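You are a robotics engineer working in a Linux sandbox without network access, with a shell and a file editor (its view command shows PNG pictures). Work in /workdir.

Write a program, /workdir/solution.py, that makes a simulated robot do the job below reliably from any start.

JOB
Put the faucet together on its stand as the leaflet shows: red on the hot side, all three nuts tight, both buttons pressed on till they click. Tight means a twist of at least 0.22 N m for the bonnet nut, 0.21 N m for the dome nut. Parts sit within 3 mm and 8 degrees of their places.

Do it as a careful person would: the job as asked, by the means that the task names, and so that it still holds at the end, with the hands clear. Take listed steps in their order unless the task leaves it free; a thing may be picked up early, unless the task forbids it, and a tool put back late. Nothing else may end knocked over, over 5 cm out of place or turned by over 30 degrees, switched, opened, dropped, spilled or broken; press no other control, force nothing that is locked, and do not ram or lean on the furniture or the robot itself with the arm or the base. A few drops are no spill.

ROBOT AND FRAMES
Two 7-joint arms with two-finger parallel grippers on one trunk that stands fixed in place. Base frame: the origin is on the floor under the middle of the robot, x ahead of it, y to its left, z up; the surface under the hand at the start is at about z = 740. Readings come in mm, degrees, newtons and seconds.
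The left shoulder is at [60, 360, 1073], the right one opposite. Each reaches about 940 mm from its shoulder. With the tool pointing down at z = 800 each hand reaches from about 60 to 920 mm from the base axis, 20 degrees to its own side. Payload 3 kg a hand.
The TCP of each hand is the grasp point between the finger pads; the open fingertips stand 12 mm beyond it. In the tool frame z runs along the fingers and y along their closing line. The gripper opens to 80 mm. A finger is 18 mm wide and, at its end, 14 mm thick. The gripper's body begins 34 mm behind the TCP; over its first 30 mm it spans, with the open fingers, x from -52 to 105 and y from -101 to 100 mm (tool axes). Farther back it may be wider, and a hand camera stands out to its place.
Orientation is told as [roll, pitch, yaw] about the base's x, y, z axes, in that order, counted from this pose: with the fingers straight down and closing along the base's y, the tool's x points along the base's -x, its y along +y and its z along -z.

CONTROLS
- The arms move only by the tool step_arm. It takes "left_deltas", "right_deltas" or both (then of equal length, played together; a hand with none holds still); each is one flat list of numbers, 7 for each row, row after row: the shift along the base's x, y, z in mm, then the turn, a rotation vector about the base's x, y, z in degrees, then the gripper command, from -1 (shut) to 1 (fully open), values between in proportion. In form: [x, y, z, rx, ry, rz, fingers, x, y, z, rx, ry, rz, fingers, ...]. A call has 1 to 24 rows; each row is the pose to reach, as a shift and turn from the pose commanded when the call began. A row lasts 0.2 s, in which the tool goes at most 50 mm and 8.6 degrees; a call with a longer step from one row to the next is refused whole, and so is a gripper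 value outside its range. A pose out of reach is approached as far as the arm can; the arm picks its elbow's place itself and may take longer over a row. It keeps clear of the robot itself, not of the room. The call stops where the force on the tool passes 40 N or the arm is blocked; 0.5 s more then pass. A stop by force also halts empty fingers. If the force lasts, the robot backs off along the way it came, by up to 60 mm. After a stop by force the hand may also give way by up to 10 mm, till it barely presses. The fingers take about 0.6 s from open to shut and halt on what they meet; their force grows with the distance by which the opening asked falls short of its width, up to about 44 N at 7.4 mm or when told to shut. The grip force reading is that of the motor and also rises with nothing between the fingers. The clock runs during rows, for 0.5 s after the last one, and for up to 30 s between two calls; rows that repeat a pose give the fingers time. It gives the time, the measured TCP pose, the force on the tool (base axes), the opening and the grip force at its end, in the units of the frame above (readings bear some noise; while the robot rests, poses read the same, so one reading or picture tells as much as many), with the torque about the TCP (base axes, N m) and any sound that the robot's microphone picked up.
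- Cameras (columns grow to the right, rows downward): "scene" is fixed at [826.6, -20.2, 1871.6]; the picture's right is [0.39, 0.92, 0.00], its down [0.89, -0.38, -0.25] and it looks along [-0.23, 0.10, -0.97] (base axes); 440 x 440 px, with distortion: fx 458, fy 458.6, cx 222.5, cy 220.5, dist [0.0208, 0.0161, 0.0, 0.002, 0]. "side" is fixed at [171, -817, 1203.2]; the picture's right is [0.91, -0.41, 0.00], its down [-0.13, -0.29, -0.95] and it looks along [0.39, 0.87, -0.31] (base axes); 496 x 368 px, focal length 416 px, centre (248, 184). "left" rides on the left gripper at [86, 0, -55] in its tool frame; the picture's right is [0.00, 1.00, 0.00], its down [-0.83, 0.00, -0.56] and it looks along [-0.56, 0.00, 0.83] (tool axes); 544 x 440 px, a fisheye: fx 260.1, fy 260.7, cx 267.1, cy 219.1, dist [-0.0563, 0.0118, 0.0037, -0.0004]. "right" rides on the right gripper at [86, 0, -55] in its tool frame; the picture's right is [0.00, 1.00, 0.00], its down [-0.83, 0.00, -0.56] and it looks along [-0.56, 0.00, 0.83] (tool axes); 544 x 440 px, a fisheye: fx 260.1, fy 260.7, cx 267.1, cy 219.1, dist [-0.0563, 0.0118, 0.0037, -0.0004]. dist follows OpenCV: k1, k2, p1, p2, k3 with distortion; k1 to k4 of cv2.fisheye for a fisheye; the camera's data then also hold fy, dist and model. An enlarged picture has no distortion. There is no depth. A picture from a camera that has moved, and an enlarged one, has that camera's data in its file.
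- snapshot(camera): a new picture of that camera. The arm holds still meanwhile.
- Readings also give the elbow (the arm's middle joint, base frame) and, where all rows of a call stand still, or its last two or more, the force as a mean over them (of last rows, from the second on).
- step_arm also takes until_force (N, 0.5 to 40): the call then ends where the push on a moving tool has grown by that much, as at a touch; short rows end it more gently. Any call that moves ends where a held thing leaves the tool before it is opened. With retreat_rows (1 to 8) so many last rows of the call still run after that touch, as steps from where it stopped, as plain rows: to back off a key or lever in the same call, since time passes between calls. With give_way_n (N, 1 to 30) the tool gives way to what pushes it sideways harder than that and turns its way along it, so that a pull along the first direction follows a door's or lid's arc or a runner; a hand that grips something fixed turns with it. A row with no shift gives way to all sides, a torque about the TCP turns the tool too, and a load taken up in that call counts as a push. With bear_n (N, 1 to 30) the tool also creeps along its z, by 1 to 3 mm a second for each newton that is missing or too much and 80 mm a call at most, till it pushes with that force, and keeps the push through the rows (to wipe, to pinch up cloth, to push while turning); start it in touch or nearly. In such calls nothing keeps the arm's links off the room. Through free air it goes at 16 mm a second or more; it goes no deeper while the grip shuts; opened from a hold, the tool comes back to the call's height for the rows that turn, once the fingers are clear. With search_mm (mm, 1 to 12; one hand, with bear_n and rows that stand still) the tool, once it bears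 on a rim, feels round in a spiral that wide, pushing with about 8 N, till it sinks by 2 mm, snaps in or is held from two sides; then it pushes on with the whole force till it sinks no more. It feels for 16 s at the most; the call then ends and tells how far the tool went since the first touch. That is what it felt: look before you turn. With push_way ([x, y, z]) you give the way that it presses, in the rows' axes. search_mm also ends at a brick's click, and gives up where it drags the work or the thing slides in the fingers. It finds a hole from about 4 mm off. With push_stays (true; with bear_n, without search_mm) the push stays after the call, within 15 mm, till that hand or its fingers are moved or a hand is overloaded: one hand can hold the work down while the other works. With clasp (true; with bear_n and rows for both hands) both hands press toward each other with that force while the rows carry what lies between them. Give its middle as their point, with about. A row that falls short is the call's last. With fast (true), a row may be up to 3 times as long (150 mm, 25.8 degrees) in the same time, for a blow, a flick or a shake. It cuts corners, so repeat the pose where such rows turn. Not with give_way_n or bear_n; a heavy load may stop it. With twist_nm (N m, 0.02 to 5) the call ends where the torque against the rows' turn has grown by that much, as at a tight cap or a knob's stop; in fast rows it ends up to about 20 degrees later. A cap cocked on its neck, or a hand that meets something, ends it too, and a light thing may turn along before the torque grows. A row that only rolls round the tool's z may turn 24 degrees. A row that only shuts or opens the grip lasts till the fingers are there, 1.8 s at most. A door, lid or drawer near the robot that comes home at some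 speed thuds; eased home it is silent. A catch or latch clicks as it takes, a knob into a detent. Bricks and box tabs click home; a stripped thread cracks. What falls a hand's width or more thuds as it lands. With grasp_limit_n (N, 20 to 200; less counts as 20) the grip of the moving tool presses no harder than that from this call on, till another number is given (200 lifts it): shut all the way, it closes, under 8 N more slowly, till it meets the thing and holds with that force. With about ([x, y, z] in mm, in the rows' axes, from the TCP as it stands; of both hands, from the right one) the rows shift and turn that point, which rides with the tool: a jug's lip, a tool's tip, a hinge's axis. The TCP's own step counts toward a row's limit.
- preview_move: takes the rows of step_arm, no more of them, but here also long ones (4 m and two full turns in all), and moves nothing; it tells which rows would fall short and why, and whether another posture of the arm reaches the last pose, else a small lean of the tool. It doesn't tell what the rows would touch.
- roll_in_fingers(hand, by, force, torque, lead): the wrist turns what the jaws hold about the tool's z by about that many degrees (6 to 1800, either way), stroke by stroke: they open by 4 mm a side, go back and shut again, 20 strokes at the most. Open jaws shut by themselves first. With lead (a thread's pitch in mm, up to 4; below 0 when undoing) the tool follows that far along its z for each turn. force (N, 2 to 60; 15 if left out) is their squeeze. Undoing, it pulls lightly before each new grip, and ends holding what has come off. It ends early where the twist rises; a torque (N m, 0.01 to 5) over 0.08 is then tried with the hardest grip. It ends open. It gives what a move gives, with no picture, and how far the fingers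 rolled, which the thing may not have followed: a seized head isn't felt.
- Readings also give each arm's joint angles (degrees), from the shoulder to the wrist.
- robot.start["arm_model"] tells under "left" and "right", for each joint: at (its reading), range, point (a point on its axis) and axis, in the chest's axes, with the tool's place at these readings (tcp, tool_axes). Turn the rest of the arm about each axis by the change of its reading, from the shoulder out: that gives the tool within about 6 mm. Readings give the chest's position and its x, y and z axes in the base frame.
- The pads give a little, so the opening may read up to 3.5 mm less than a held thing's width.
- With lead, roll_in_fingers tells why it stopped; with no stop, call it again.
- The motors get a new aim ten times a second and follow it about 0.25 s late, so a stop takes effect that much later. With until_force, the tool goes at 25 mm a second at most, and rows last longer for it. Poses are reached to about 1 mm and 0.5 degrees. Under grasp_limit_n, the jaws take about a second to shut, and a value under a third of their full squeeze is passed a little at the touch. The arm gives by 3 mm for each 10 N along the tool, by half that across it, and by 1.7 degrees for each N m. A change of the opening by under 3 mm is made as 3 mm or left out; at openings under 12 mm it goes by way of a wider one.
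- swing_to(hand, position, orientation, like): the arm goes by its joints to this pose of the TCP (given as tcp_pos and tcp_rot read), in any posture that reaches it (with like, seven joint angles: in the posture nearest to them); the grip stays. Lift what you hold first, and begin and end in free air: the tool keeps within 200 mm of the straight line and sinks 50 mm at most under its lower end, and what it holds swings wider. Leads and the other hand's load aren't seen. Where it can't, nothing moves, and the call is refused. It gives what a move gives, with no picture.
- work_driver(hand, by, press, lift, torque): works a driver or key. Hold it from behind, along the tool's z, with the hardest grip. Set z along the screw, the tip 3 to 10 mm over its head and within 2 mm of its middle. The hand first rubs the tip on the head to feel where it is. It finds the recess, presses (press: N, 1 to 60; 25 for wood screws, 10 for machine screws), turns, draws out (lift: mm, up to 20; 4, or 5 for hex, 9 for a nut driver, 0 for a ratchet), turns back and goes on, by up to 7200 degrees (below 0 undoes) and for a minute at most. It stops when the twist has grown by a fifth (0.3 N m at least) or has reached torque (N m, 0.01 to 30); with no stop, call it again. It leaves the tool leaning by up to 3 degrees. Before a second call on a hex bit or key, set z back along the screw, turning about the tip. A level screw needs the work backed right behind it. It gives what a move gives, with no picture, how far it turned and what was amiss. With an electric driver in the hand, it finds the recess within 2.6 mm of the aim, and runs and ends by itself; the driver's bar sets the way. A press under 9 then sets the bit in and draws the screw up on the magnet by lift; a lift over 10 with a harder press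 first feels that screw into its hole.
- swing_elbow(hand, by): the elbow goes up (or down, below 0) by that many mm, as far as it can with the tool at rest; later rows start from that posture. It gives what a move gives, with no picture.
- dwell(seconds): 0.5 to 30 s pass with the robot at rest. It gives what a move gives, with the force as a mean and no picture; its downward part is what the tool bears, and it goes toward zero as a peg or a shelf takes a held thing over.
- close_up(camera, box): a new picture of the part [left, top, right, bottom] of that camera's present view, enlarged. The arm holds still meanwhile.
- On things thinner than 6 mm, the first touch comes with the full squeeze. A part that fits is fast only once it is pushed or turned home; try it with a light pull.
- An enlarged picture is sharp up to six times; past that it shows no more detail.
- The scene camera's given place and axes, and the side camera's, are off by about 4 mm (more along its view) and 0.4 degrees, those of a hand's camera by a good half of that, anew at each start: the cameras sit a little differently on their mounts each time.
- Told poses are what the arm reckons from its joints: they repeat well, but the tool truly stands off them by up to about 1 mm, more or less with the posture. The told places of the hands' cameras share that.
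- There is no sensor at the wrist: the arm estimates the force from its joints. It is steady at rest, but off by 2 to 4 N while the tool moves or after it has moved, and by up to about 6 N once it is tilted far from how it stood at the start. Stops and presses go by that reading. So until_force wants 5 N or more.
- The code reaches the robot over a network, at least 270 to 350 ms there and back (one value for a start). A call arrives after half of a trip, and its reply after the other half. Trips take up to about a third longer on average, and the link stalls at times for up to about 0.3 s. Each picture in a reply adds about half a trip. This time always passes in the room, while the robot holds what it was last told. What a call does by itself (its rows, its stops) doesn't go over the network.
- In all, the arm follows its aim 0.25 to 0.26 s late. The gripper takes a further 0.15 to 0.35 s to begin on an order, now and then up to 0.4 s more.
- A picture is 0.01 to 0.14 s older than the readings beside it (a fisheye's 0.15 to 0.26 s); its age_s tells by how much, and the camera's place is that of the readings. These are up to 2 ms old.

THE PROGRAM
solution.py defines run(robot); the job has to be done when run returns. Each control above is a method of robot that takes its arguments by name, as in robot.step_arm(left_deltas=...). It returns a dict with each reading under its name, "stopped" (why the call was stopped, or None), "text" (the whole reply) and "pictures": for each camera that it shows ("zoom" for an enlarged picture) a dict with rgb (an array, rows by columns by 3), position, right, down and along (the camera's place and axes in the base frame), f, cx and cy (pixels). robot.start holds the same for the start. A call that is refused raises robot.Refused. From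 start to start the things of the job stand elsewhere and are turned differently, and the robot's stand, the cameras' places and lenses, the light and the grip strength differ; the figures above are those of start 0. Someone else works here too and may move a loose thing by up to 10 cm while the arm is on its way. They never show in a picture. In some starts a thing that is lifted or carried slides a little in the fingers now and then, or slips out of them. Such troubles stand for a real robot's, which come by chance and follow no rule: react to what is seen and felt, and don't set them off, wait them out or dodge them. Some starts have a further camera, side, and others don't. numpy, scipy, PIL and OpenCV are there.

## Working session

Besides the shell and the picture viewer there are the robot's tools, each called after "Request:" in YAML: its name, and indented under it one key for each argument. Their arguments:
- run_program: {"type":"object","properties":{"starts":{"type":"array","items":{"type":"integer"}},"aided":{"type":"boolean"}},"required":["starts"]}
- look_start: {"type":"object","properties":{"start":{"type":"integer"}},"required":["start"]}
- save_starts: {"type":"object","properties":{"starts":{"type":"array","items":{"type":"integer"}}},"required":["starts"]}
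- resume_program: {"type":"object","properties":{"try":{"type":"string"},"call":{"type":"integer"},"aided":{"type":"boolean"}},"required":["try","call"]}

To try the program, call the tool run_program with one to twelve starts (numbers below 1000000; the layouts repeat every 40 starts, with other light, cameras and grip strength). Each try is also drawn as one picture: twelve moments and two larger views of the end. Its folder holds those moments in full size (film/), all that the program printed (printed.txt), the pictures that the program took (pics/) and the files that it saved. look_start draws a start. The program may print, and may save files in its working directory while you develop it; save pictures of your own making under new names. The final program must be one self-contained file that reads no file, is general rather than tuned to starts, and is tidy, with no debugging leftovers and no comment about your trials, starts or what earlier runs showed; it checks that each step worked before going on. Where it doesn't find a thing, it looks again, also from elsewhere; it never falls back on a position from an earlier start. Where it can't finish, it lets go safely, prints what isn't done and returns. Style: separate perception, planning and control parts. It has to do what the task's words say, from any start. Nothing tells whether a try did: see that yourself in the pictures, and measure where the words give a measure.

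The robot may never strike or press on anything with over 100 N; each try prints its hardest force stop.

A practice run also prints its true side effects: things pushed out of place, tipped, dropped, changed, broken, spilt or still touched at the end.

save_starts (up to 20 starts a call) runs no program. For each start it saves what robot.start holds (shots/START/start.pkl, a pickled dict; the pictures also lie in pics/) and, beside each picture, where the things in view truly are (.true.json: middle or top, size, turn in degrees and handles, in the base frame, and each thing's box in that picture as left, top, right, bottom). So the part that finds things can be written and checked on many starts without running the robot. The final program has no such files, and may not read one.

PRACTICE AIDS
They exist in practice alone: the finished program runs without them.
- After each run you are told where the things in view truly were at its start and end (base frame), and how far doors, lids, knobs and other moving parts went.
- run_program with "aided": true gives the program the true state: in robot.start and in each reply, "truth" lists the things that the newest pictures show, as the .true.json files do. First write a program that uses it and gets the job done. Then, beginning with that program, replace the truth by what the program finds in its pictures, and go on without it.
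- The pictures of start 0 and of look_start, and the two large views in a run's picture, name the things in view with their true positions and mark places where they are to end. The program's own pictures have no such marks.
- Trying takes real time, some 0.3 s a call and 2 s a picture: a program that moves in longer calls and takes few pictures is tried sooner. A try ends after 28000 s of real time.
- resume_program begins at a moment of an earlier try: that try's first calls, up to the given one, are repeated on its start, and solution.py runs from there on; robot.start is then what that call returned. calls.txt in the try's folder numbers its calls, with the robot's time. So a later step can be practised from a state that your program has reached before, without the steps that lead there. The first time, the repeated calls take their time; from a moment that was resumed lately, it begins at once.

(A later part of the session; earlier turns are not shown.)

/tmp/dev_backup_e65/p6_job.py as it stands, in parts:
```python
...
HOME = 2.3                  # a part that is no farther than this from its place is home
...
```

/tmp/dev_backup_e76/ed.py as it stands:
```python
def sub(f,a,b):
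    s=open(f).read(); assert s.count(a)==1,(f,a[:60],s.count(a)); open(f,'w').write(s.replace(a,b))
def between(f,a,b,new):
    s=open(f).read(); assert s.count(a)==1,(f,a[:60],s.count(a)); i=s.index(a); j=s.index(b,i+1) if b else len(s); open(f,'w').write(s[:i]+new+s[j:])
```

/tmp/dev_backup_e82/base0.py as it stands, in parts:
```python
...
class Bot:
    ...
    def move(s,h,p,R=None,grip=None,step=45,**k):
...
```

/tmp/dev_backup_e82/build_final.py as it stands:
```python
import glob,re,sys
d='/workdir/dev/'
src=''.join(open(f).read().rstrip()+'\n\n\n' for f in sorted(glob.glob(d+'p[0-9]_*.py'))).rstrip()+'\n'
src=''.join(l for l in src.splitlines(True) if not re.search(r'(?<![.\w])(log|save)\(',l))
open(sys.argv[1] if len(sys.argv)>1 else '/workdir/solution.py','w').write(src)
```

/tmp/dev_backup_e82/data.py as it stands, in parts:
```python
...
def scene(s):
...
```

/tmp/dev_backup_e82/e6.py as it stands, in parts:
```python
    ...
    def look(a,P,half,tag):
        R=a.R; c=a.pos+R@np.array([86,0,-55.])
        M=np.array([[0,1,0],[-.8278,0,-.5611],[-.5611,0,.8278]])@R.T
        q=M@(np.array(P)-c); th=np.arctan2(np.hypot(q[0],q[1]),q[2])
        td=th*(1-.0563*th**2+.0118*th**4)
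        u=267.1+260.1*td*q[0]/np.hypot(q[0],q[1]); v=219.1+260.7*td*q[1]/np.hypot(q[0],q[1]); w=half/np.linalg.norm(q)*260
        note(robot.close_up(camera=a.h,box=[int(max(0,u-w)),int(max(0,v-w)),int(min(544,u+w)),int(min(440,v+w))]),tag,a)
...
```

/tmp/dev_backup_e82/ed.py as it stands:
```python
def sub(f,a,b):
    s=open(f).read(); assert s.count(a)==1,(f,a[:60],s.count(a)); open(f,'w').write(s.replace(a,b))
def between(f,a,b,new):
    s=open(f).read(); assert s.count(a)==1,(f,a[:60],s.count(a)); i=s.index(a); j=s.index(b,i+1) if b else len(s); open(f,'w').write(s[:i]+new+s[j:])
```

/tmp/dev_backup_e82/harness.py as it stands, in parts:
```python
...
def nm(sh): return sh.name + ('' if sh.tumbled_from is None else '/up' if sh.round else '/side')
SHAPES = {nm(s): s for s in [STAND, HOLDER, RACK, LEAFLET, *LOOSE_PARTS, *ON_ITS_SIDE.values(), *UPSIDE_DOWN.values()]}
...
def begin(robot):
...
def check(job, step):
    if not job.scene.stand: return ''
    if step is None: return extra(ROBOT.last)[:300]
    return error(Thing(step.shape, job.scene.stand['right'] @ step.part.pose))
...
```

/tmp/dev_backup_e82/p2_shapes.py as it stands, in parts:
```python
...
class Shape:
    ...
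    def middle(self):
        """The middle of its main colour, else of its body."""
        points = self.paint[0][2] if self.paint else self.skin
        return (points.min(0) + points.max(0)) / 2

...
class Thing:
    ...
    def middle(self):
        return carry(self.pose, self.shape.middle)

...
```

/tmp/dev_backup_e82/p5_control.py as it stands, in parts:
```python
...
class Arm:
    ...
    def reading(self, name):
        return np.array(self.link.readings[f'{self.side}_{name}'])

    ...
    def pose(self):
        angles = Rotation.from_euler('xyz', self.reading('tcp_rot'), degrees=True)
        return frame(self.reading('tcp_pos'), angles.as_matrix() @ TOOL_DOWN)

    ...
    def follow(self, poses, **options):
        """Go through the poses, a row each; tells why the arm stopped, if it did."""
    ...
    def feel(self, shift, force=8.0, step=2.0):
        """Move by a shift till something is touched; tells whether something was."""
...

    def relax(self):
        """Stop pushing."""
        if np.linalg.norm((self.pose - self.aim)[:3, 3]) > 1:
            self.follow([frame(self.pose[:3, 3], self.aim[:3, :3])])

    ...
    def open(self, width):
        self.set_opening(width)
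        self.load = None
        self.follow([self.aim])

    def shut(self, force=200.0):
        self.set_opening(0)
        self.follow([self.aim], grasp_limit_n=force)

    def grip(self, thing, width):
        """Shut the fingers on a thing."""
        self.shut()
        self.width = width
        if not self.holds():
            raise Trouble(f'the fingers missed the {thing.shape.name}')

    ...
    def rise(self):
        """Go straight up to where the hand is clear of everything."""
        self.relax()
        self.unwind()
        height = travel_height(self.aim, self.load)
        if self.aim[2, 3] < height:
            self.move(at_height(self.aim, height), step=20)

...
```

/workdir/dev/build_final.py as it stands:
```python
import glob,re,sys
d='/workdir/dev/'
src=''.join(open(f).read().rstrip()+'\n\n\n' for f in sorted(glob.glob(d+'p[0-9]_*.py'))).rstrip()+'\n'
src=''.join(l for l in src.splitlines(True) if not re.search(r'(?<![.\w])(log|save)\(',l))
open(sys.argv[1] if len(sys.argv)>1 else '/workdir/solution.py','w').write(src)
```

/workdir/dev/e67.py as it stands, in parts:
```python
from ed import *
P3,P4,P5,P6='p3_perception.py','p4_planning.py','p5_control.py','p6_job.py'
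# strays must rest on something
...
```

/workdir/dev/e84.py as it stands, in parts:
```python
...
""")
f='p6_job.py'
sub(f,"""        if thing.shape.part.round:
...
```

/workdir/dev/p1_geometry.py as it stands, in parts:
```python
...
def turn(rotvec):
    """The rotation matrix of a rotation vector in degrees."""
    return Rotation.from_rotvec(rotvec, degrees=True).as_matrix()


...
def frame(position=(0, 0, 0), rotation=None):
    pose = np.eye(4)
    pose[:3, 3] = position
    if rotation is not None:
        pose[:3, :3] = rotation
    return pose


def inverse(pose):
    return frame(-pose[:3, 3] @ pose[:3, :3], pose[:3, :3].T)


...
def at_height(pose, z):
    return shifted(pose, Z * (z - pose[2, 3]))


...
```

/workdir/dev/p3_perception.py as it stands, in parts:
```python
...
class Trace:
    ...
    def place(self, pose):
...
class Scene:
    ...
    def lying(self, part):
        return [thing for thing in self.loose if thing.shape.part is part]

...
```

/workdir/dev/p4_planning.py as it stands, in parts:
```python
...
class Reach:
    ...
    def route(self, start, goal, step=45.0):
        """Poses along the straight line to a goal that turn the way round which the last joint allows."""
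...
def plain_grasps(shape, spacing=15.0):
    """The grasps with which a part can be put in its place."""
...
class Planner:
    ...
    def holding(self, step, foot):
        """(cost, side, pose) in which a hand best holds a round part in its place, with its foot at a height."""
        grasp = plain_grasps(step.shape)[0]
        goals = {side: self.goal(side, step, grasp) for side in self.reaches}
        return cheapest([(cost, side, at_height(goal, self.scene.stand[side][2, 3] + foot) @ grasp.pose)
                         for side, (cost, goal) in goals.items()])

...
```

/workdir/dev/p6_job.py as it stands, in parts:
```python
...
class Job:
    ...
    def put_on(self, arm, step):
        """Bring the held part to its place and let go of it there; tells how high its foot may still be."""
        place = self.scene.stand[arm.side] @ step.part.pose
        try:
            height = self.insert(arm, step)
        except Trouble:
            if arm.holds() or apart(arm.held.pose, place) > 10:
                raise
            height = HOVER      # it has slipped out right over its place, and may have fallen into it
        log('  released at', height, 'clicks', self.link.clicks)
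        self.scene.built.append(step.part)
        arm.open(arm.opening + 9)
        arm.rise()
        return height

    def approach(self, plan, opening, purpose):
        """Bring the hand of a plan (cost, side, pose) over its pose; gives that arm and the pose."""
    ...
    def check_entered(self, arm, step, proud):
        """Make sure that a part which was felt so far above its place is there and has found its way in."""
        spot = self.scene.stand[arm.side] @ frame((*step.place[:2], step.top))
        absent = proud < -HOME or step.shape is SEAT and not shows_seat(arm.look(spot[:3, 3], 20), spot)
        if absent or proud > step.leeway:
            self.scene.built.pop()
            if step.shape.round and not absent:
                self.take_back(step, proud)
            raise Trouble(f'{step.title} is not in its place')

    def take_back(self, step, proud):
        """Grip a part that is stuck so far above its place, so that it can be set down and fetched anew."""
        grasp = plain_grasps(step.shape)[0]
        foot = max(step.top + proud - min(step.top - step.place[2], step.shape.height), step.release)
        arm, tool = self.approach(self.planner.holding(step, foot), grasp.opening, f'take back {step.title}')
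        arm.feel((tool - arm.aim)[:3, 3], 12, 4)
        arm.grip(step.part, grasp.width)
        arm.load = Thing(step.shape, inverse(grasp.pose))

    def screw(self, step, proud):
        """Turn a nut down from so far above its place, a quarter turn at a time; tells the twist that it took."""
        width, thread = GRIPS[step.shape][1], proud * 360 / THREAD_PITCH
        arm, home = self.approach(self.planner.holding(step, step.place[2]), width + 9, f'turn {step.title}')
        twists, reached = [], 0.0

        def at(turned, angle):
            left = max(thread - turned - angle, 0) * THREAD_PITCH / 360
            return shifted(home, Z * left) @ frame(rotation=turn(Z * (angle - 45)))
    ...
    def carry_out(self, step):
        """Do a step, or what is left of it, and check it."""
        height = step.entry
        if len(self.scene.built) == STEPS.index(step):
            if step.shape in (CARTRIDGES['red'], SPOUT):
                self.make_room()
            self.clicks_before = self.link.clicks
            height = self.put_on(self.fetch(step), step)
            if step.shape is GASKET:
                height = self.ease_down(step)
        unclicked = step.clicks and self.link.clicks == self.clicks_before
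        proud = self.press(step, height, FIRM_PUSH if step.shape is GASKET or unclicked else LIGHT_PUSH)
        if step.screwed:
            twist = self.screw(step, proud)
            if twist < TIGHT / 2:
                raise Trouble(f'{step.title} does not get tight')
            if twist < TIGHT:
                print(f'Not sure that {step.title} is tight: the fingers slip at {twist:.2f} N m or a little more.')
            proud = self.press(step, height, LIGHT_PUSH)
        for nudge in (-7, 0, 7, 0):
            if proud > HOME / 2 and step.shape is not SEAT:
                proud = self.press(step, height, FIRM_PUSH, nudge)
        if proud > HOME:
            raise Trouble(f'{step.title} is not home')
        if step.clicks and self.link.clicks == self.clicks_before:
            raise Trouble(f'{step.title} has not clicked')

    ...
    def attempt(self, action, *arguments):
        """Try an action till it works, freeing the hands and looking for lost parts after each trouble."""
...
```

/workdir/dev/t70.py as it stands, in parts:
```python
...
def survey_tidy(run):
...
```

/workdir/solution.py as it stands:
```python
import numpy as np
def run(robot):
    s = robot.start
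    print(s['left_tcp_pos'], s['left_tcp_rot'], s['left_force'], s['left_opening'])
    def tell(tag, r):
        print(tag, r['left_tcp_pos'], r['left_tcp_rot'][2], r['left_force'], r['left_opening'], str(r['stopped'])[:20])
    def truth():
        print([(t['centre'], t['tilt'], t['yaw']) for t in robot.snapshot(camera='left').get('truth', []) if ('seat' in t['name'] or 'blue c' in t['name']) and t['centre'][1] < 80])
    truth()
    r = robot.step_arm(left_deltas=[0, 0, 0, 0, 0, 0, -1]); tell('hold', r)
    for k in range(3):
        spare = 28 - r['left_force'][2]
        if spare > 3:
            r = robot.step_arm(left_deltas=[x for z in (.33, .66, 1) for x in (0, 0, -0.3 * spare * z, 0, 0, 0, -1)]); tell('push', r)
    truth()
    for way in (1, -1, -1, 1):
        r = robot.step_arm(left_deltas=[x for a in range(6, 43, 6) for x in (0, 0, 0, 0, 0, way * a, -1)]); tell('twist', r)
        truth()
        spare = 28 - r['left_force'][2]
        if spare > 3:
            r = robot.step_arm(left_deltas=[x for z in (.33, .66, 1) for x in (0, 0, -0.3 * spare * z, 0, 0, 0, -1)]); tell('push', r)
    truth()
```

```bash
cd /workdir/dev; export OMP_NUM_THREADS=1; cat > e85.py <<'E'
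from ed import *
f='p5_control.py'
sub(f,'''    def relax(self):
''','''    def grind(self, depth):
        """Bear down while twisting to and fro, till the tool has sunk by a depth."""
        start = self.aim
        for angle in (40, -40) * 4:
            if (start - self.pose)[2, 3] < depth:
                goal = at_height(start, self.pose[2, 3] - 8) @ frame(rotation=turn(Z * angle))
                self.follow(self.reach.route(self.aim, at_height(self.aim, goal[2, 3]), 3)
                            + self.reach.route(at_height(self.aim, goal[2, 3]), goal))
        self.relax()

    def relax(self):
''')
f='p6_job.py'
sub(f,"""        arm.open(arm.opening + 9)
        arm.rise()
        return height
""","""        for opening in [GRIPS[SEAT][1]] * (step.shape is SEAT) + [arm.opening + 9]:     # a seat is eased out, to fall level
            arm.open(opening)
        arm.rise()
        return height
""".replace("""        for opening in [GRIPS[SEAT][1]] * (step.shape is SEAT) + [arm.opening + 9]:     # a seat is eased out, to fall level
            arm.open(opening)
""","""        opening = arm.opening + 9
        if step.shape is SEAT:      # eased out of the fingers, so that it falls without a spin
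            arm.open(GRIPS[SEAT][1])
        arm.open(opening)
"""))
sub(f,"""                self.take_back(step, proud)
""","""                self.take_hold(step, proud)     # to be set down and fetched anew
""")
between(f,"    def take_back(","    def screw(",'''    def take_hold(self, step, proud):
        """Grip a part that is stuck so far above its place; gives the arm that holds it."""
        grasp = plain_grasps(step.shape)[0]
        foot = max(step.top + proud - min(step.top - step.place[2], step.shape.height), step.release)
        arm, tool = self.approach(self.planner.holding(step, foot), max(grasp.opening, 32), f'grip {step.title}')
        arm.feel((tool - arm.aim)[:3, 3], 12, 4)
        arm.grip(step.part, grasp.width)
        arm.load = Thing(step.shape, inverse(grasp.pose))
        return arm

    def work_in(self, step, proud):
        """Twist a cartridge down from so far above its place: that lays flat a seat which is wedged under it."""
        arm = self.take_hold(step, proud)
        arm.grind(proud + 4)
        arm.open(arm.opening + 12)
        arm.rise()

''')
sub(f,"""            if proud > HOME / 2 and step.shape is not SEAT:
""","""            if proud > HOME and step.shape in CARTRIDGES.values():
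                self.work_in(step, proud)
            if proud > HOME / 2 and step.shape is not SEAT:
""")
E
python e85.py; cat build.py; sed -n 1,47p harness.py | grep -n "def save" -A12 | cut -c1-250; cd ../runs; grep -h "pressed the cartridge" */printed.txt | awk '{print $10}' | sort -n | awk '{a[NR]=$1} END {print NR, a[1], a[int(NR/2)], a[NR-8],a[NR-4],a[NR-2],a[NR-1],a[NR]}'; grep -h "pressed the cartridge" */printed.txt | tail -1
```

```text
import glob,sys,base64
d='/workdir/dev/'
src=''.join(open(f).read().rstrip()+'\n\n\n' for f in sorted(glob.glob(d+'p[0-9]_*.py')))
ck=''
if len(sys.argv)>2:
    f=glob.glob('/workdir/runs/%s*/ck_%s_*.pkl'%(sys.argv[2],sys.argv[3]))[0]; print(f)
    ck=base64.b64encode(open(f,'rb').read()).decode()
open('/workdir/solution.py','w').write(src+open(d+'harness.py').read()+'CHECKPOINT=%r\n'%ck+open(d+sys.argv[1]).read())
45:def save(job, name, **more):
46-    with open('ck_%s_%d.pkl' % (name, ROBOT.n), 'wb') as f: P(f).dump((ROBOT.n, {k: v for k, v in job.__dict__.items() if k != 'views'}, more))
47-    print('[%d] checkpoint %s' % (ROBOT.n, name))
115 -4.60 0.20 0.90 6.70 7.40 7.50 8.70
[550]   pressed the cartridge on the cold side right 0.30 clicks 0 err [-1.6  0.4  0.5] tilt 0
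```

```bash
cd /workdir/runs; grep -H -B3 -A6 "pressed the cartridge" */printed.txt | awk '/pressed the cartridge/ && $10>2 {print}' | cut -c1-170; cd ../dev; export OMP_NUM_THREADS=1; sed -n 30,44p harness.py | cut -c1-260
cat > mkck.py <<'E'
from t70 import *
job,V=survey_tidy('062_start30'); S=job.scene
for st in STEPS[:6]:
    S.loose.remove(S.lying(st.shape)[0]); S.built.append(st.part)
S.loose=[t for t in S.loose if t.middle[0]<790]
class P(pickle.Pickler):
    def persistent_id(s,o):
        if isinstance(o,type) and o.__module__=='lib': return 'class '+o.__name__
        if isinstance(o,Shape) and nm(o) in SHAPES and SHAPES[nm(o)] is o: return nm(o)
        if isinstance(o,str) and o=='LINK': return 'link'
job.link='LINK'
for a in job.arms: a.link='LINK'; a.load=None
d={k:v for k,v in job.__dict__.items() if k not in('views','planner')}
P(open('/workdir/runs/062_start30/ck_wedge_321.pkl','wb')).dump((321,d,{}))
E
python mkck.py
```

```text
054_start12/printed.txt:[396]   pressed the cartridge on the cold side right 8.70 clicks 0 ERR [-1.6 -1.5 -8.5] tilt 6
054_start12/printed.txt:[406]   pressed the cartridge on the cold side right 7.50 clicks 0 ERR [-3.6 -2.5 -6.5] tilt 12
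054_start12/printed.txt:[414]   pressed the cartridge on the cold side right 7.20 clicks 0 ERR [-3.6 -3.5 -7.5] tilt 14
054_start12/printed.txt:[422]   pressed the cartridge on the cold side right 7.40 clicks 0 ERR [-3.6 -3.5 -7.5] tilt 15
054_start12/printed.txt:[430]   pressed the cartridge on the cold side right 6.70 clicks 0 ERR [-4.6 -4.5 -7.5] tilt 16
    return str(a)
def log(*a, show=None):
    print('[%d]' % ROBOT.n, *map(fmt, a))
    if show:
        view, things = show[:2]; im = view.rgb.astype(np.uint8).copy()
        for t in things:
            for u in Trace(view, t, show[2] if len(show) > 2 else ()).pixels: cv2.circle(im, tuple((u * 16).astype(int).tolist()), 12, (255, 0, 255), -1, cv2.LINE_AA, 4)
        Image.fromarray(im).save('v%03d.jpg' % ROBOT.n, quality=88)
class P(pickle.Pickler):
    def persistent_id(s, o):
        if isinstance(o, Shape): return nm(o)
        if isinstance(o, Link): return 'link'
        if isinstance(o, type) and o.__module__ == Link.__module__: return 'class ' + o.__name__
class U(pickle.Unpickler):
    def persistent_load(s, k): return s.link if k == 'link' else globals()[k[6:]] if k.startswith('class ') else SHAPES[k]
```

```bash
cd /workdir/dev; export OMP_NUM_THREADS=1; cat > xwedge.py <<'E'
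def run(robot):
    job, m = begin(robot)
    for a in job.arms: a.aim = a.commanded = a.pose; a.fingers = a.opening / 40 - 1
    job.clicks_before = 0
    a = job.arms[0]; a.fingers = -1; a.follow([a.aim]); a.open(17); a.rise()
    job.attempt(job.carry_out, STEPS[5])
    job.arms[0].look(job.scene.stand['left'][:3, 3], 100); print(check(job, STEPS[5]))
E
python build.py xwedge.py 062_start30 wedge
```

```text
/workdir/runs/062_start30/ck_wedge_321.pkl
```

Request:
resume_program:
  try: "062_start30"
  call: 321
  aided: true

```text
start 30: the program ran to its end; ended at 942 s after 118 calls; force stops 0; side effects: none; picture: runs/069_start30/film.png
truly, at the start (base frame, mm): deck gasket middle [587.0, 357.0, 759.0], turned -80.0 degrees; deck plate middle [680.0, 500.0, 747.0], turned -170.0 degrees; valve seat middle [466.0, 11.0, 745.0], turned 171.0 degrees; red cartridge middle [432.0, 156.0, 770.0], turned 116.0 degrees; trim sleeve middle [911.0, -194.0, 755.0], turned -94.0 degrees; faucet handle middle [800.0, 42.0, 752.0], turned 147.0 degrees; valve seat middle [724.0, 50.0, 745.0], turned -127.0 degrees; blue cartridge middle [517.0, 150.0, 770.0], turned -144.0 degrees; trim sleeve middle [614.0, -403.0, 755.0], turned 69.0 degrees; faucet handle middle [360.0, 28.0, 752.0], turned -136.0 degrees; faucet spout middle [676.0, -186.0, 753.0], turned -17.0 degrees; lift rod middle [755.0, -46.0, 810.0], turned -78.0 degrees; bonnet nut middle [755.0, 363.0, 748.0], turned -4.0 degrees; red index button middle [522.0, -184.0, 745.0], turned -58.0 degrees; bonnet nut middle [700.0, 183.0, 748.0], turned -121.0 degrees; blue index button middle [727.0, -315.0, 745.0], turned 37.0 degrees
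truly, at the end (base frame, mm): deck gasket middle [629.0, 100.0, 791.0], turned -90.0 degrees; deck plate middle [629.0, 101.0, 800.0], turned -90.0 degrees; red cartridge middle [626.0, 151.0, 833.0], turned 131.0 degrees; trim sleeve middle [430.0, -120.0, 755.0], turned -4.0 degrees; faucet handle middle [469.0, 0.0, 752.0], turned -15.0 degrees; valve seat middle [625.0, 48.0, 799.0], turned 70.0 degrees; blue cartridge middle [625.0, 49.0, 833.0], turned 79.0 degrees; trim sleeve middle [614.0, -403.0, 755.0], turned 69.0 degrees; faucet handle middle [360.0, 28.0, 752.0], turned -136.0 degrees; faucet spout middle [676.0, -186.0, 753.0], turned -17.0 degrees; lift rod middle [755.0, -46.0, 810.0], turned -78.0 degrees; bonnet nut middle [755.0, 363.0, 748.0], turned -4.0 degrees; red index button middle [522.0, -184.0, 745.0], turned -58.0 degrees; bonnet nut middle [700.0, 183.0, 748.0], turned -121.0 degrees; blue index button middle [727.0, -315.0, 745.0], turned 37.0 degrees; dome nut middle [552.0, -78.0, 749.0], turned 56.0 degrees
[330]     drive [ 1.3   0.11 13.6 ] [ 0.1 -0.3  0.2]
[332]   pressed the cartridge on the cold side right 9.60 clicks 0 ERR [ 0.3  0.2 -9.5] tilt 2
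[355]     drive [ 3.7   1.91 11.4 ] [-0.5  0.4  3.3]
[358]   off [ 2.5  1.3 -1.8] [ 0.49 -1.2   0.18]
[359]   pressed the cartridge on the cold side right 7.00 clicks 0 ERR [-2.7 -1.8 -6.5] tilt 10
[381]     drive [ 1.4   2.61 10.9 ] [ 0.2 -0.3  1.1]
[384]   off [ 1.5  1.9 -1.1] [ 0.5  -0.9   0.38]
[385]   pressed the cartridge on the cold side right 6.80 clicks 0 ERR [-2.7 -1.8 -6.5] tilt 10
[407]     drive [ 0.9   3.61 10.2 ] [-0.9 -2.1  2.1]
[410]   off [ 1.5  2.4 -1.6] [ 0.3  -0.9   0.28]
[411]   pressed the cartridge on the cold side right 6.00 clicks 0 ERR [-1.7 -1.8 -5.5] tilt 9
[436]     drive [ 0.9  -0.39  4.  ] [-1.9 -0.8  3.3]
[438]   pressed the cartridge on the cold side right -0.00 clicks 0 err [ 1.3 -0.8  0.5] tilt 0
err [ 1.3 -0.8  0.5] tilt 0
```

```bash
cd /workdir/runs/069_start30; awk '($1>=336 && $1<=349) || ($1>=416 && $1<=430)' replies.txt | grep step_arm | sed 's/j\[.*\]//' | cut -c1-200
```

```text
336 step_arm l rows1 [0.0, 0.0, 0.0, 0.0, 0.0, 0.0, -1.0] {'grasp_limit_n': 200.0} -> [624.6, 48.2, 861.3] [0.1, 0.1, -60.3] F[1.2, -0.4, -0.2] o7.7  
337 step_arm l rows9 [0.0, 0.0, -8.3, 0.0, 0.0, -40.0, -1.0] {} -> [625.6, 47.4, 860.8] [0.3, 0.1, -99.7] F[-1.2, 1.6, 14.2] o7.9  
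338 step_arm l rows12 [0.0, 0.0, -0.5, -0.0, -0.0, 80.0, -1.0] {} -> [626.8, 48.0, 860.2] [0.0, -0.3, -20.4] F[2.5, 0.4, 14.2] o7.9  
339 step_arm l rows12 [0.0, 0.0, -0.6, 0.0, 0.0, -80.0, -1.0] {} -> [625.4, 46.9, 859.7] [0.4, -0.2, -99.9] F[-2.6, -0.8, 12.9] o7.9  
340 step_arm l rows12 [0.0, 0.0, -0.5, -0.0, -0.0, 80.0, -1.0] {} -> [627.4, 48.1, 858.9] [0.2, 0.0, -20.1] F[-0.3, 2.5, 12.1] o7.7  
341 step_arm l rows12 [0.0, 0.0, -0.8, 0.0, 0.0, -80.0, -1.0] {} -> [625.7, 46.6, 858.4] [0.3, -0.2, -100.0] F[-3.3, 0.8, 15.4] o7.7  
342 step_arm l rows12 [0.0, 0.0, -0.5, -0.0, -0.0, 80.0, -1.0] {} -> [627.4, 47.9, 858.1] [0.2, -0.5, -20.5] F[2.3, 1.4, 14.7] o7.9  
343 step_arm l rows12 [0.0, 0.0, -0.3, 0.0, 0.0, -80.0, -1.0] {} -> [625.5, 46.7, 857.6] [0.1, 0.0, -100.0] F[-3.2, -1.0, 15.3] o7.9  
344 step_arm l rows12 [0.0, 0.0, -0.5, -0.0, -0.0, 80.0, -1.0] {} -> [627.2, 48.2, 857.1] [0.3, -0.5, -20.2] F[3.2, 0.4, 15.3] o7.7  
345 step_arm l rows1 [2.3, -1.0, 7.5, 0.0, 0.0, 0.0, -1.0] {} -> [627.4, 47.8, 857.4] [0.4, 0.1, -19.9] F[2.4, 0.7, 1.2] o7.7  
346 step_arm l rows1 [0.0, 0.0, 0.0, 0.0, 0.0, 0.0, -0.5] {} -> [626.4, 47.5, 857.5] [0.4, 0.1, -20.0] F[1.2, 0.3, 0.6] o19.8  
347 step_arm l rows1 [-0.8, -0.7, 0.4, 0.0, 0.0, 0.0, -0.5] {} -> [625.6, 46.1, 857.4] [0.4, 0.1, -20.0] F[0.4, 0.4, 0.4] o19.8  
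348 step_arm l rows3 [0.0, 0.0, 52.5, 0.0, 0.0, 0.0, -0.5] {} -> [625.8, 46.6, 909.6] [0.4, 0.0, -20.0] F[1.7, 0.2, 1.5] o19.8  
349 step_arm l rows14 [-246.0, 473.0, 150.2, -0.2, 0.0, 20.1, -0.5] {} -> [380.9, 519.6, 1059.9] [0.0, 0.2, 0.0] F[-1.1, -1.0, 1.6] o19.8  
416 step_arm l rows8 [0.0, 0.0, -7.2, 0.0, 0.0, -40.0, -1.0] {} -> [625.5, 49.0, 853.3] [0.2, -0.4, -99.9] F[1.2, 0.5, 4.1] o7.9  
417 step_arm l rows12 [0.0, 0.0, -5.5, -0.0, -0.0, 80.0, -1.0] {} -> [625.7, 48.4, 852.2] [-0.2, -0.7, -19.9] F[0.2, 1.1, 13.5] o7.9  
418 step_arm l rows11 [0.0, 0.0, -1.1, 0.0, 0.0, -80.0, -1.0] {} -> [625.3, 48.2, 851.0] [0.3, -0.2, -99.9] F[0.2, -1.8, 12.1] o7.9  
419 step_arm l rows11 [0.0, 0.0, -1.2, -0.0, -0.0, 80.0, -1.0] {} -> [625.9, 48.3, 850.3] [0.0, -0.5, -20.3] F[0.4, -1.8, 11.8] o7.9  
420 step_arm l rows11 [0.0, 0.0, -0.7, 0.0, 0.0, -80.0, -1.0] {} -> [625.1, 47.9, 849.2] [0.3, -0.3, -99.9] F[-2.8, -2.0, 15.1] o7.9  
421 step_arm l rows11 [0.0, 0.0, -1.1, -0.0, -0.0, 80.0, -1.0] {} -> [626.6, 48.7, 848.5] [-0.2, -0.3, -20.3] F[-0.4, 1.7, 15.4] o7.9  
422 step_arm l rows11 [0.0, 0.0, -0.7, 0.0, 0.0, -80.0, -1.0] {} -> [625.3, 48.2, 848.0] [0.0, -0.4, -100.1] F[-3.5, -0.6, 16.2] o7.7  
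423 step_arm l rows11 [0.0, 0.0, -0.5, -0.0, -0.0, 80.0, -1.0] {} -> [626.2, 48.8, 847.3] [-0.1, -0.5, -20.3] F[-0.8, -0.2, 14.6] o7.9  
424 step_arm l rows1 [1.3, -0.4, 7.3, 0.0, 0.0, 0.0, -1.0] {} -> [626.2, 48.8, 847.4] [0.0, -0.5, -20.2] F[2.6, -3.0, 0.2] o7.9  
425 step_arm l rows1 [0.0, 0.0, 0.0, 0.0, 0.0, 0.0, -0.5] {} -> [626.3, 49.7, 847.4] [-0.2, 0.0, -20.2] F[1.6, -0.2, 0.8] o19.8  
426 step_arm l rows4 [0.0, 0.0, 62.7, 0.0, 0.0, 0.0, -0.5] {} -> [626.8, 49.1, 910.4] [-0.2, 0.0, -20.2] F[1.0, 0.2, 0.9] o19.8  
427 step_arm l rows14 [-246.6, 471.0, 149.8, 0.1, -0.0, 20.2, -0.5] {} -> [380.6, 519.6, 1060.1] [-0.1, -0.3, 0.3] F[-0.2, -0.2, 0.8] o19.8  
428 step_arm r rows14 [246.6, 567.9, -109.9, 0.0, -0.0, 89.6, -1.0] {} -> [627.2, 47.6, 950.3] [-0.1, 0.0, 89.6] F[-1.3, -0.1, -1.3] o0.0  
429 step_arm r rows4 [-0.5, 0.4, -51.2, 0.0, 0.1, 0.0, -1.0] {} -> [626.2, 48.4, 898.5] [-0.1, 0.0, 89.7] F[-1.0, 1.0, -1.0] o0.0  
430 step_arm r rows7 [0.3, -0.3, -9.7, 0.0, 0.1, -0.0, -1.0] {'until_force': 34.0} -> [626.6, 47.8, 889.0] [-0.1, 0.0, 89.7] F[-0.8, 0.3, -0.4] o0.0  
```

```bash
cd /workdir/dev; export OMP_NUM_THREADS=1; cat > e86.py <<'E'
from ed import *
f='p5_control.py'
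between(f,"    def grind(self, depth):","    def relax(self):",'''    def grind(self, depth, force):
        """Bear down with a force while twisting to and fro, till the tool has sunk by a depth."""
        start, rest = self.aim, self.reading('force')[2]
        for angle in (0, 0, 0) + (40, -40) * 4:
            if (start - self.pose)[2, 3] < depth:
                spare = force - (self.reading('force')[2] - rest)
                goal = at_height(start, self.aim[2, 3] - 0.3 * spare) @ frame(rotation=turn(Z * angle))
                self.follow(self.reach.route(self.aim, goal, 3))
        self.relax()

''')
sub('p6_job.py',"arm.grind(proud + 4)","arm.grind(proud + 5, FIRM_PUSH - 6)")
E
python e86.py; python build.py xwedge.py 062_start30 wedge
```

```text
/workdir/runs/062_start30/ck_wedge_321.pkl
```

Request:
resume_program:
  try: "062_start30"
  call: 321
  aided: true

```text
start 30: the program ran to its end; ended at 732 s after 40 calls; force stops 0; side effects: none; picture: runs/070_start30/film.png
truly, at the start (base frame, mm): deck gasket middle [587.0, 357.0, 759.0], turned -80.0 degrees; deck plate middle [680.0, 500.0, 747.0], turned -170.0 degrees; valve seat middle [466.0, 11.0, 745.0], turned 171.0 degrees; red cartridge middle [432.0, 156.0, 770.0], turned 116.0 degrees; trim sleeve middle [911.0, -194.0, 755.0], turned -94.0 degrees; faucet handle middle [800.0, 42.0, 752.0], turned 147.0 degrees; valve seat middle [724.0, 50.0, 745.0], turned -127.0 degrees; blue cartridge middle [517.0, 150.0, 770.0], turned -144.0 degrees; trim sleeve middle [614.0, -403.0, 755.0], turned 69.0 degrees; faucet handle middle [360.0, 28.0, 752.0], turned -136.0 degrees; faucet spout middle [676.0, -186.0, 753.0], turned -17.0 degrees; lift rod middle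 [755.0, -46.0, 810.0], turned -78.0 degrees; bonnet nut middle [755.0, 363.0, 748.0], turned -4.0 degrees; red index button middle [522.0, -184.0, 745.0], turned -58.0 degrees; bonnet nut middle [700.0, 183.0, 748.0], turned -121.0 degrees; blue index button middle [727.0, -315.0, 745.0], turned 37.0 degrees
truly, at the end (base frame, mm): deck gasket middle [629.0, 100.0, 791.0], turned -90.0 degrees; deck plate middle [629.0, 101.0, 800.0], turned -90.0 degrees; red cartridge middle [626.0, 151.0, 833.0], turned 131.0 degrees; trim sleeve middle [430.0, -120.0, 755.0], turned -4.0 degrees; faucet handle middle [469.0, 0.0, 752.0], turned -15.0 degrees; valve seat middle [625.0, 49.0, 799.0], turned 0.0 degrees; blue cartridge middle [625.0, 47.0, 834.0], turned -122.0 degrees; trim sleeve middle [614.0, -403.0, 755.0], turned 69.0 degrees; faucet handle middle [360.0, 28.0, 752.0], turned -136.0 degrees; faucet spout middle [676.0, -186.0, 753.0], turned -17.0 degrees; lift rod middle [755.0, -46.0, 810.0], turned -78.0 degrees; bonnet nut middle [755.0, 363.0, 748.0], turned -4.0 degrees; red index button middle [522.0, -184.0, 745.0], turned -58.0 degrees; bonnet nut middle [700.0, 183.0, 748.0], turned -121.0 degrees; blue index button middle [727.0, -315.0, 745.0], turned 37.0 degrees; dome nut middle [552.0, -78.0, 749.0], turned 56.0 degrees
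[330]     drive [ 1.3   0.11 13.6 ] [ 0.1 -0.3  0.2]
[332]   pressed the cartridge on the cold side right 9.60 clicks 0 ERR [ 0.3  0.2 -9.5] tilt 2
[358]     drive [0.9  3.51 4.4 ] [-0.4  5.2 34.4]
[360]   pressed the cartridge on the cold side right 0.90 clicks 0 err [ 1.3  1.2 -0.5] tilt 4
err [ 1.3  1.2 -0.5] tilt 4
```

```bash
cd /workdir/dev; export OMP_NUM_THREADS=1; cat > e87.py <<'E'
from ed import *
sub('p6_job.py',"""        arm.grind(proud + 5, FIRM_PUSH - 6)
        arm.open(arm.opening + 12)
        arm.rise()
""","""        start, opening = arm.aim, arm.opening + 16
        arm.grind(proud + 5, FIRM_PUSH - 6)
        for angle in (-45, 45):     # two crosswise grips stand it upright
            arm.open(opening)
            arm.move(at_height(start, arm.pose[2, 3]) @ frame(rotation=turn(Z * angle)))
            arm.shut()
        arm.open(opening)
        arm.rise()
""")
E
python e87.py; python build.py xwedge.py 062_start30 wedge
```

```text
/workdir/runs/062_start30/ck_wedge_321.pkl
```

Request:
resume_program:
  try: "062_start30"
  call: 321
  aided: true

```text
start 30: the program ran to its end; ended at 746 s after 49 calls; force stops 0; side effects: none; picture: runs/071_start30/film.png
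truly, at the start (base frame, mm): deck gasket middle [587.0, 357.0, 759.0], turned -80.0 degrees; deck plate middle [680.0, 500.0, 747.0], turned -170.0 degrees; valve seat middle [466.0, 11.0, 745.0], turned 171.0 degrees; red cartridge middle [432.0, 156.0, 770.0], turned 116.0 degrees; trim sleeve middle [911.0, -194.0, 755.0], turned -94.0 degrees; faucet handle middle [800.0, 42.0, 752.0], turned 147.0 degrees; valve seat middle [724.0, 50.0, 745.0], turned -127.0 degrees; blue cartridge middle [517.0, 150.0, 770.0], turned -144.0 degrees; trim sleeve middle [614.0, -403.0, 755.0], turned 69.0 degrees; faucet handle middle [360.0, 28.0, 752.0], turned -136.0 degrees; faucet spout middle [676.0, -186.0, 753.0], turned -17.0 degrees; lift rod middle [755.0, -46.0, 810.0], turned -78.0 degrees; bonnet nut middle [755.0, 363.0, 748.0], turned -4.0 degrees; red index button middle [522.0, -184.0, 745.0], turned -58.0 degrees; bonnet nut middle [700.0, 183.0, 748.0], turned -121.0 degrees; blue index button middle [727.0, -315.0, 745.0], turned 37.0 degrees
truly, at the end (base frame, mm): deck gasket middle [629.0, 100.0, 791.0], turned -90.0 degrees; deck plate middle [629.0, 101.0, 800.0], turned -90.0 degrees; red cartridge middle [626.0, 151.0, 833.0], turned 131.0 degrees; trim sleeve middle [430.0, -120.0, 755.0], turned -4.0 degrees; faucet handle middle [469.0, 0.0, 752.0], turned -15.0 degrees; valve seat middle [624.0, 49.0, 799.0], turned 0.0 degrees; blue cartridge middle [625.0, 49.0, 833.0], turned -136.0 degrees; trim sleeve middle [614.0, -403.0, 755.0], turned 69.0 degrees; faucet handle middle [360.0, 28.0, 752.0], turned -136.0 degrees; faucet spout middle [676.0, -186.0, 753.0], turned -17.0 degrees; lift rod middle [755.0, -46.0, 810.0], turned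 -78.0 degrees; bonnet nut middle [755.0, 363.0, 748.0], turned -4.0 degrees; red index button middle [522.0, -184.0, 745.0], turned -58.0 degrees; bonnet nut middle [700.0, 183.0, 748.0], turned -121.0 degrees; blue index button middle [727.0, -315.0, 745.0], turned 37.0 degrees; dome nut middle [552.0, -78.0, 749.0], turned 56.0 degrees
[330]     drive [ 1.3   0.11 13.6 ] [ 0.1 -0.3  0.2]
[332]   pressed the cartridge on the cold side right 9.60 clicks 0 ERR [ 0.3  0.2 -9.5] tilt 2
[366]     drive [0.3  0.31 3.6 ] [-5.1 -5.1 33.6]
[369]   pressed the cartridge on the cold side right 1.00 clicks 0 err [ 1.3 -0.8  0.5] tilt 0
err [ 1.3 -0.8  0.5] tilt 0
```

```bash
cd /workdir/dev; export OMP_NUM_THREADS=1; python build_final.py; cd ..; awk 'length>120' solution.py | head; python -c "import solution; print('ok')"; python -m pyflakes solution.py 2>&1 | head; grep -n "log(\|save(\|open(" solution.py | grep -v "arm.open\|\.open(\|np.log\|def open" | head; cp solution.py /tmp/final_v2.py; wc -l solution.py; free -m; ps aux --sort=-rss | head -4 | cut -c1-150
```

```text
ok
python3.13: No module named pyflakes
2493 solution.py
               total        used        free      shared  buff/cache   available
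Mem:            3984         388        3502          13         340        3596
Swap:              0           0           0
USER       PID %CPU %MEM    VSZ   RSS TTY      STAT START   TIME COMMAND
root         1  0.5  0.3  67420 15472 ?        S<Ll  2026  10:07 /process_api --firecracker-init --addr 0.0.0.0:2024 --max-ws-buffer-size 32768 --bloc
agent    30715  0.0  0.1   7112  4224 ?        R    04:14   0:00 ps aux --sort=-rss
```

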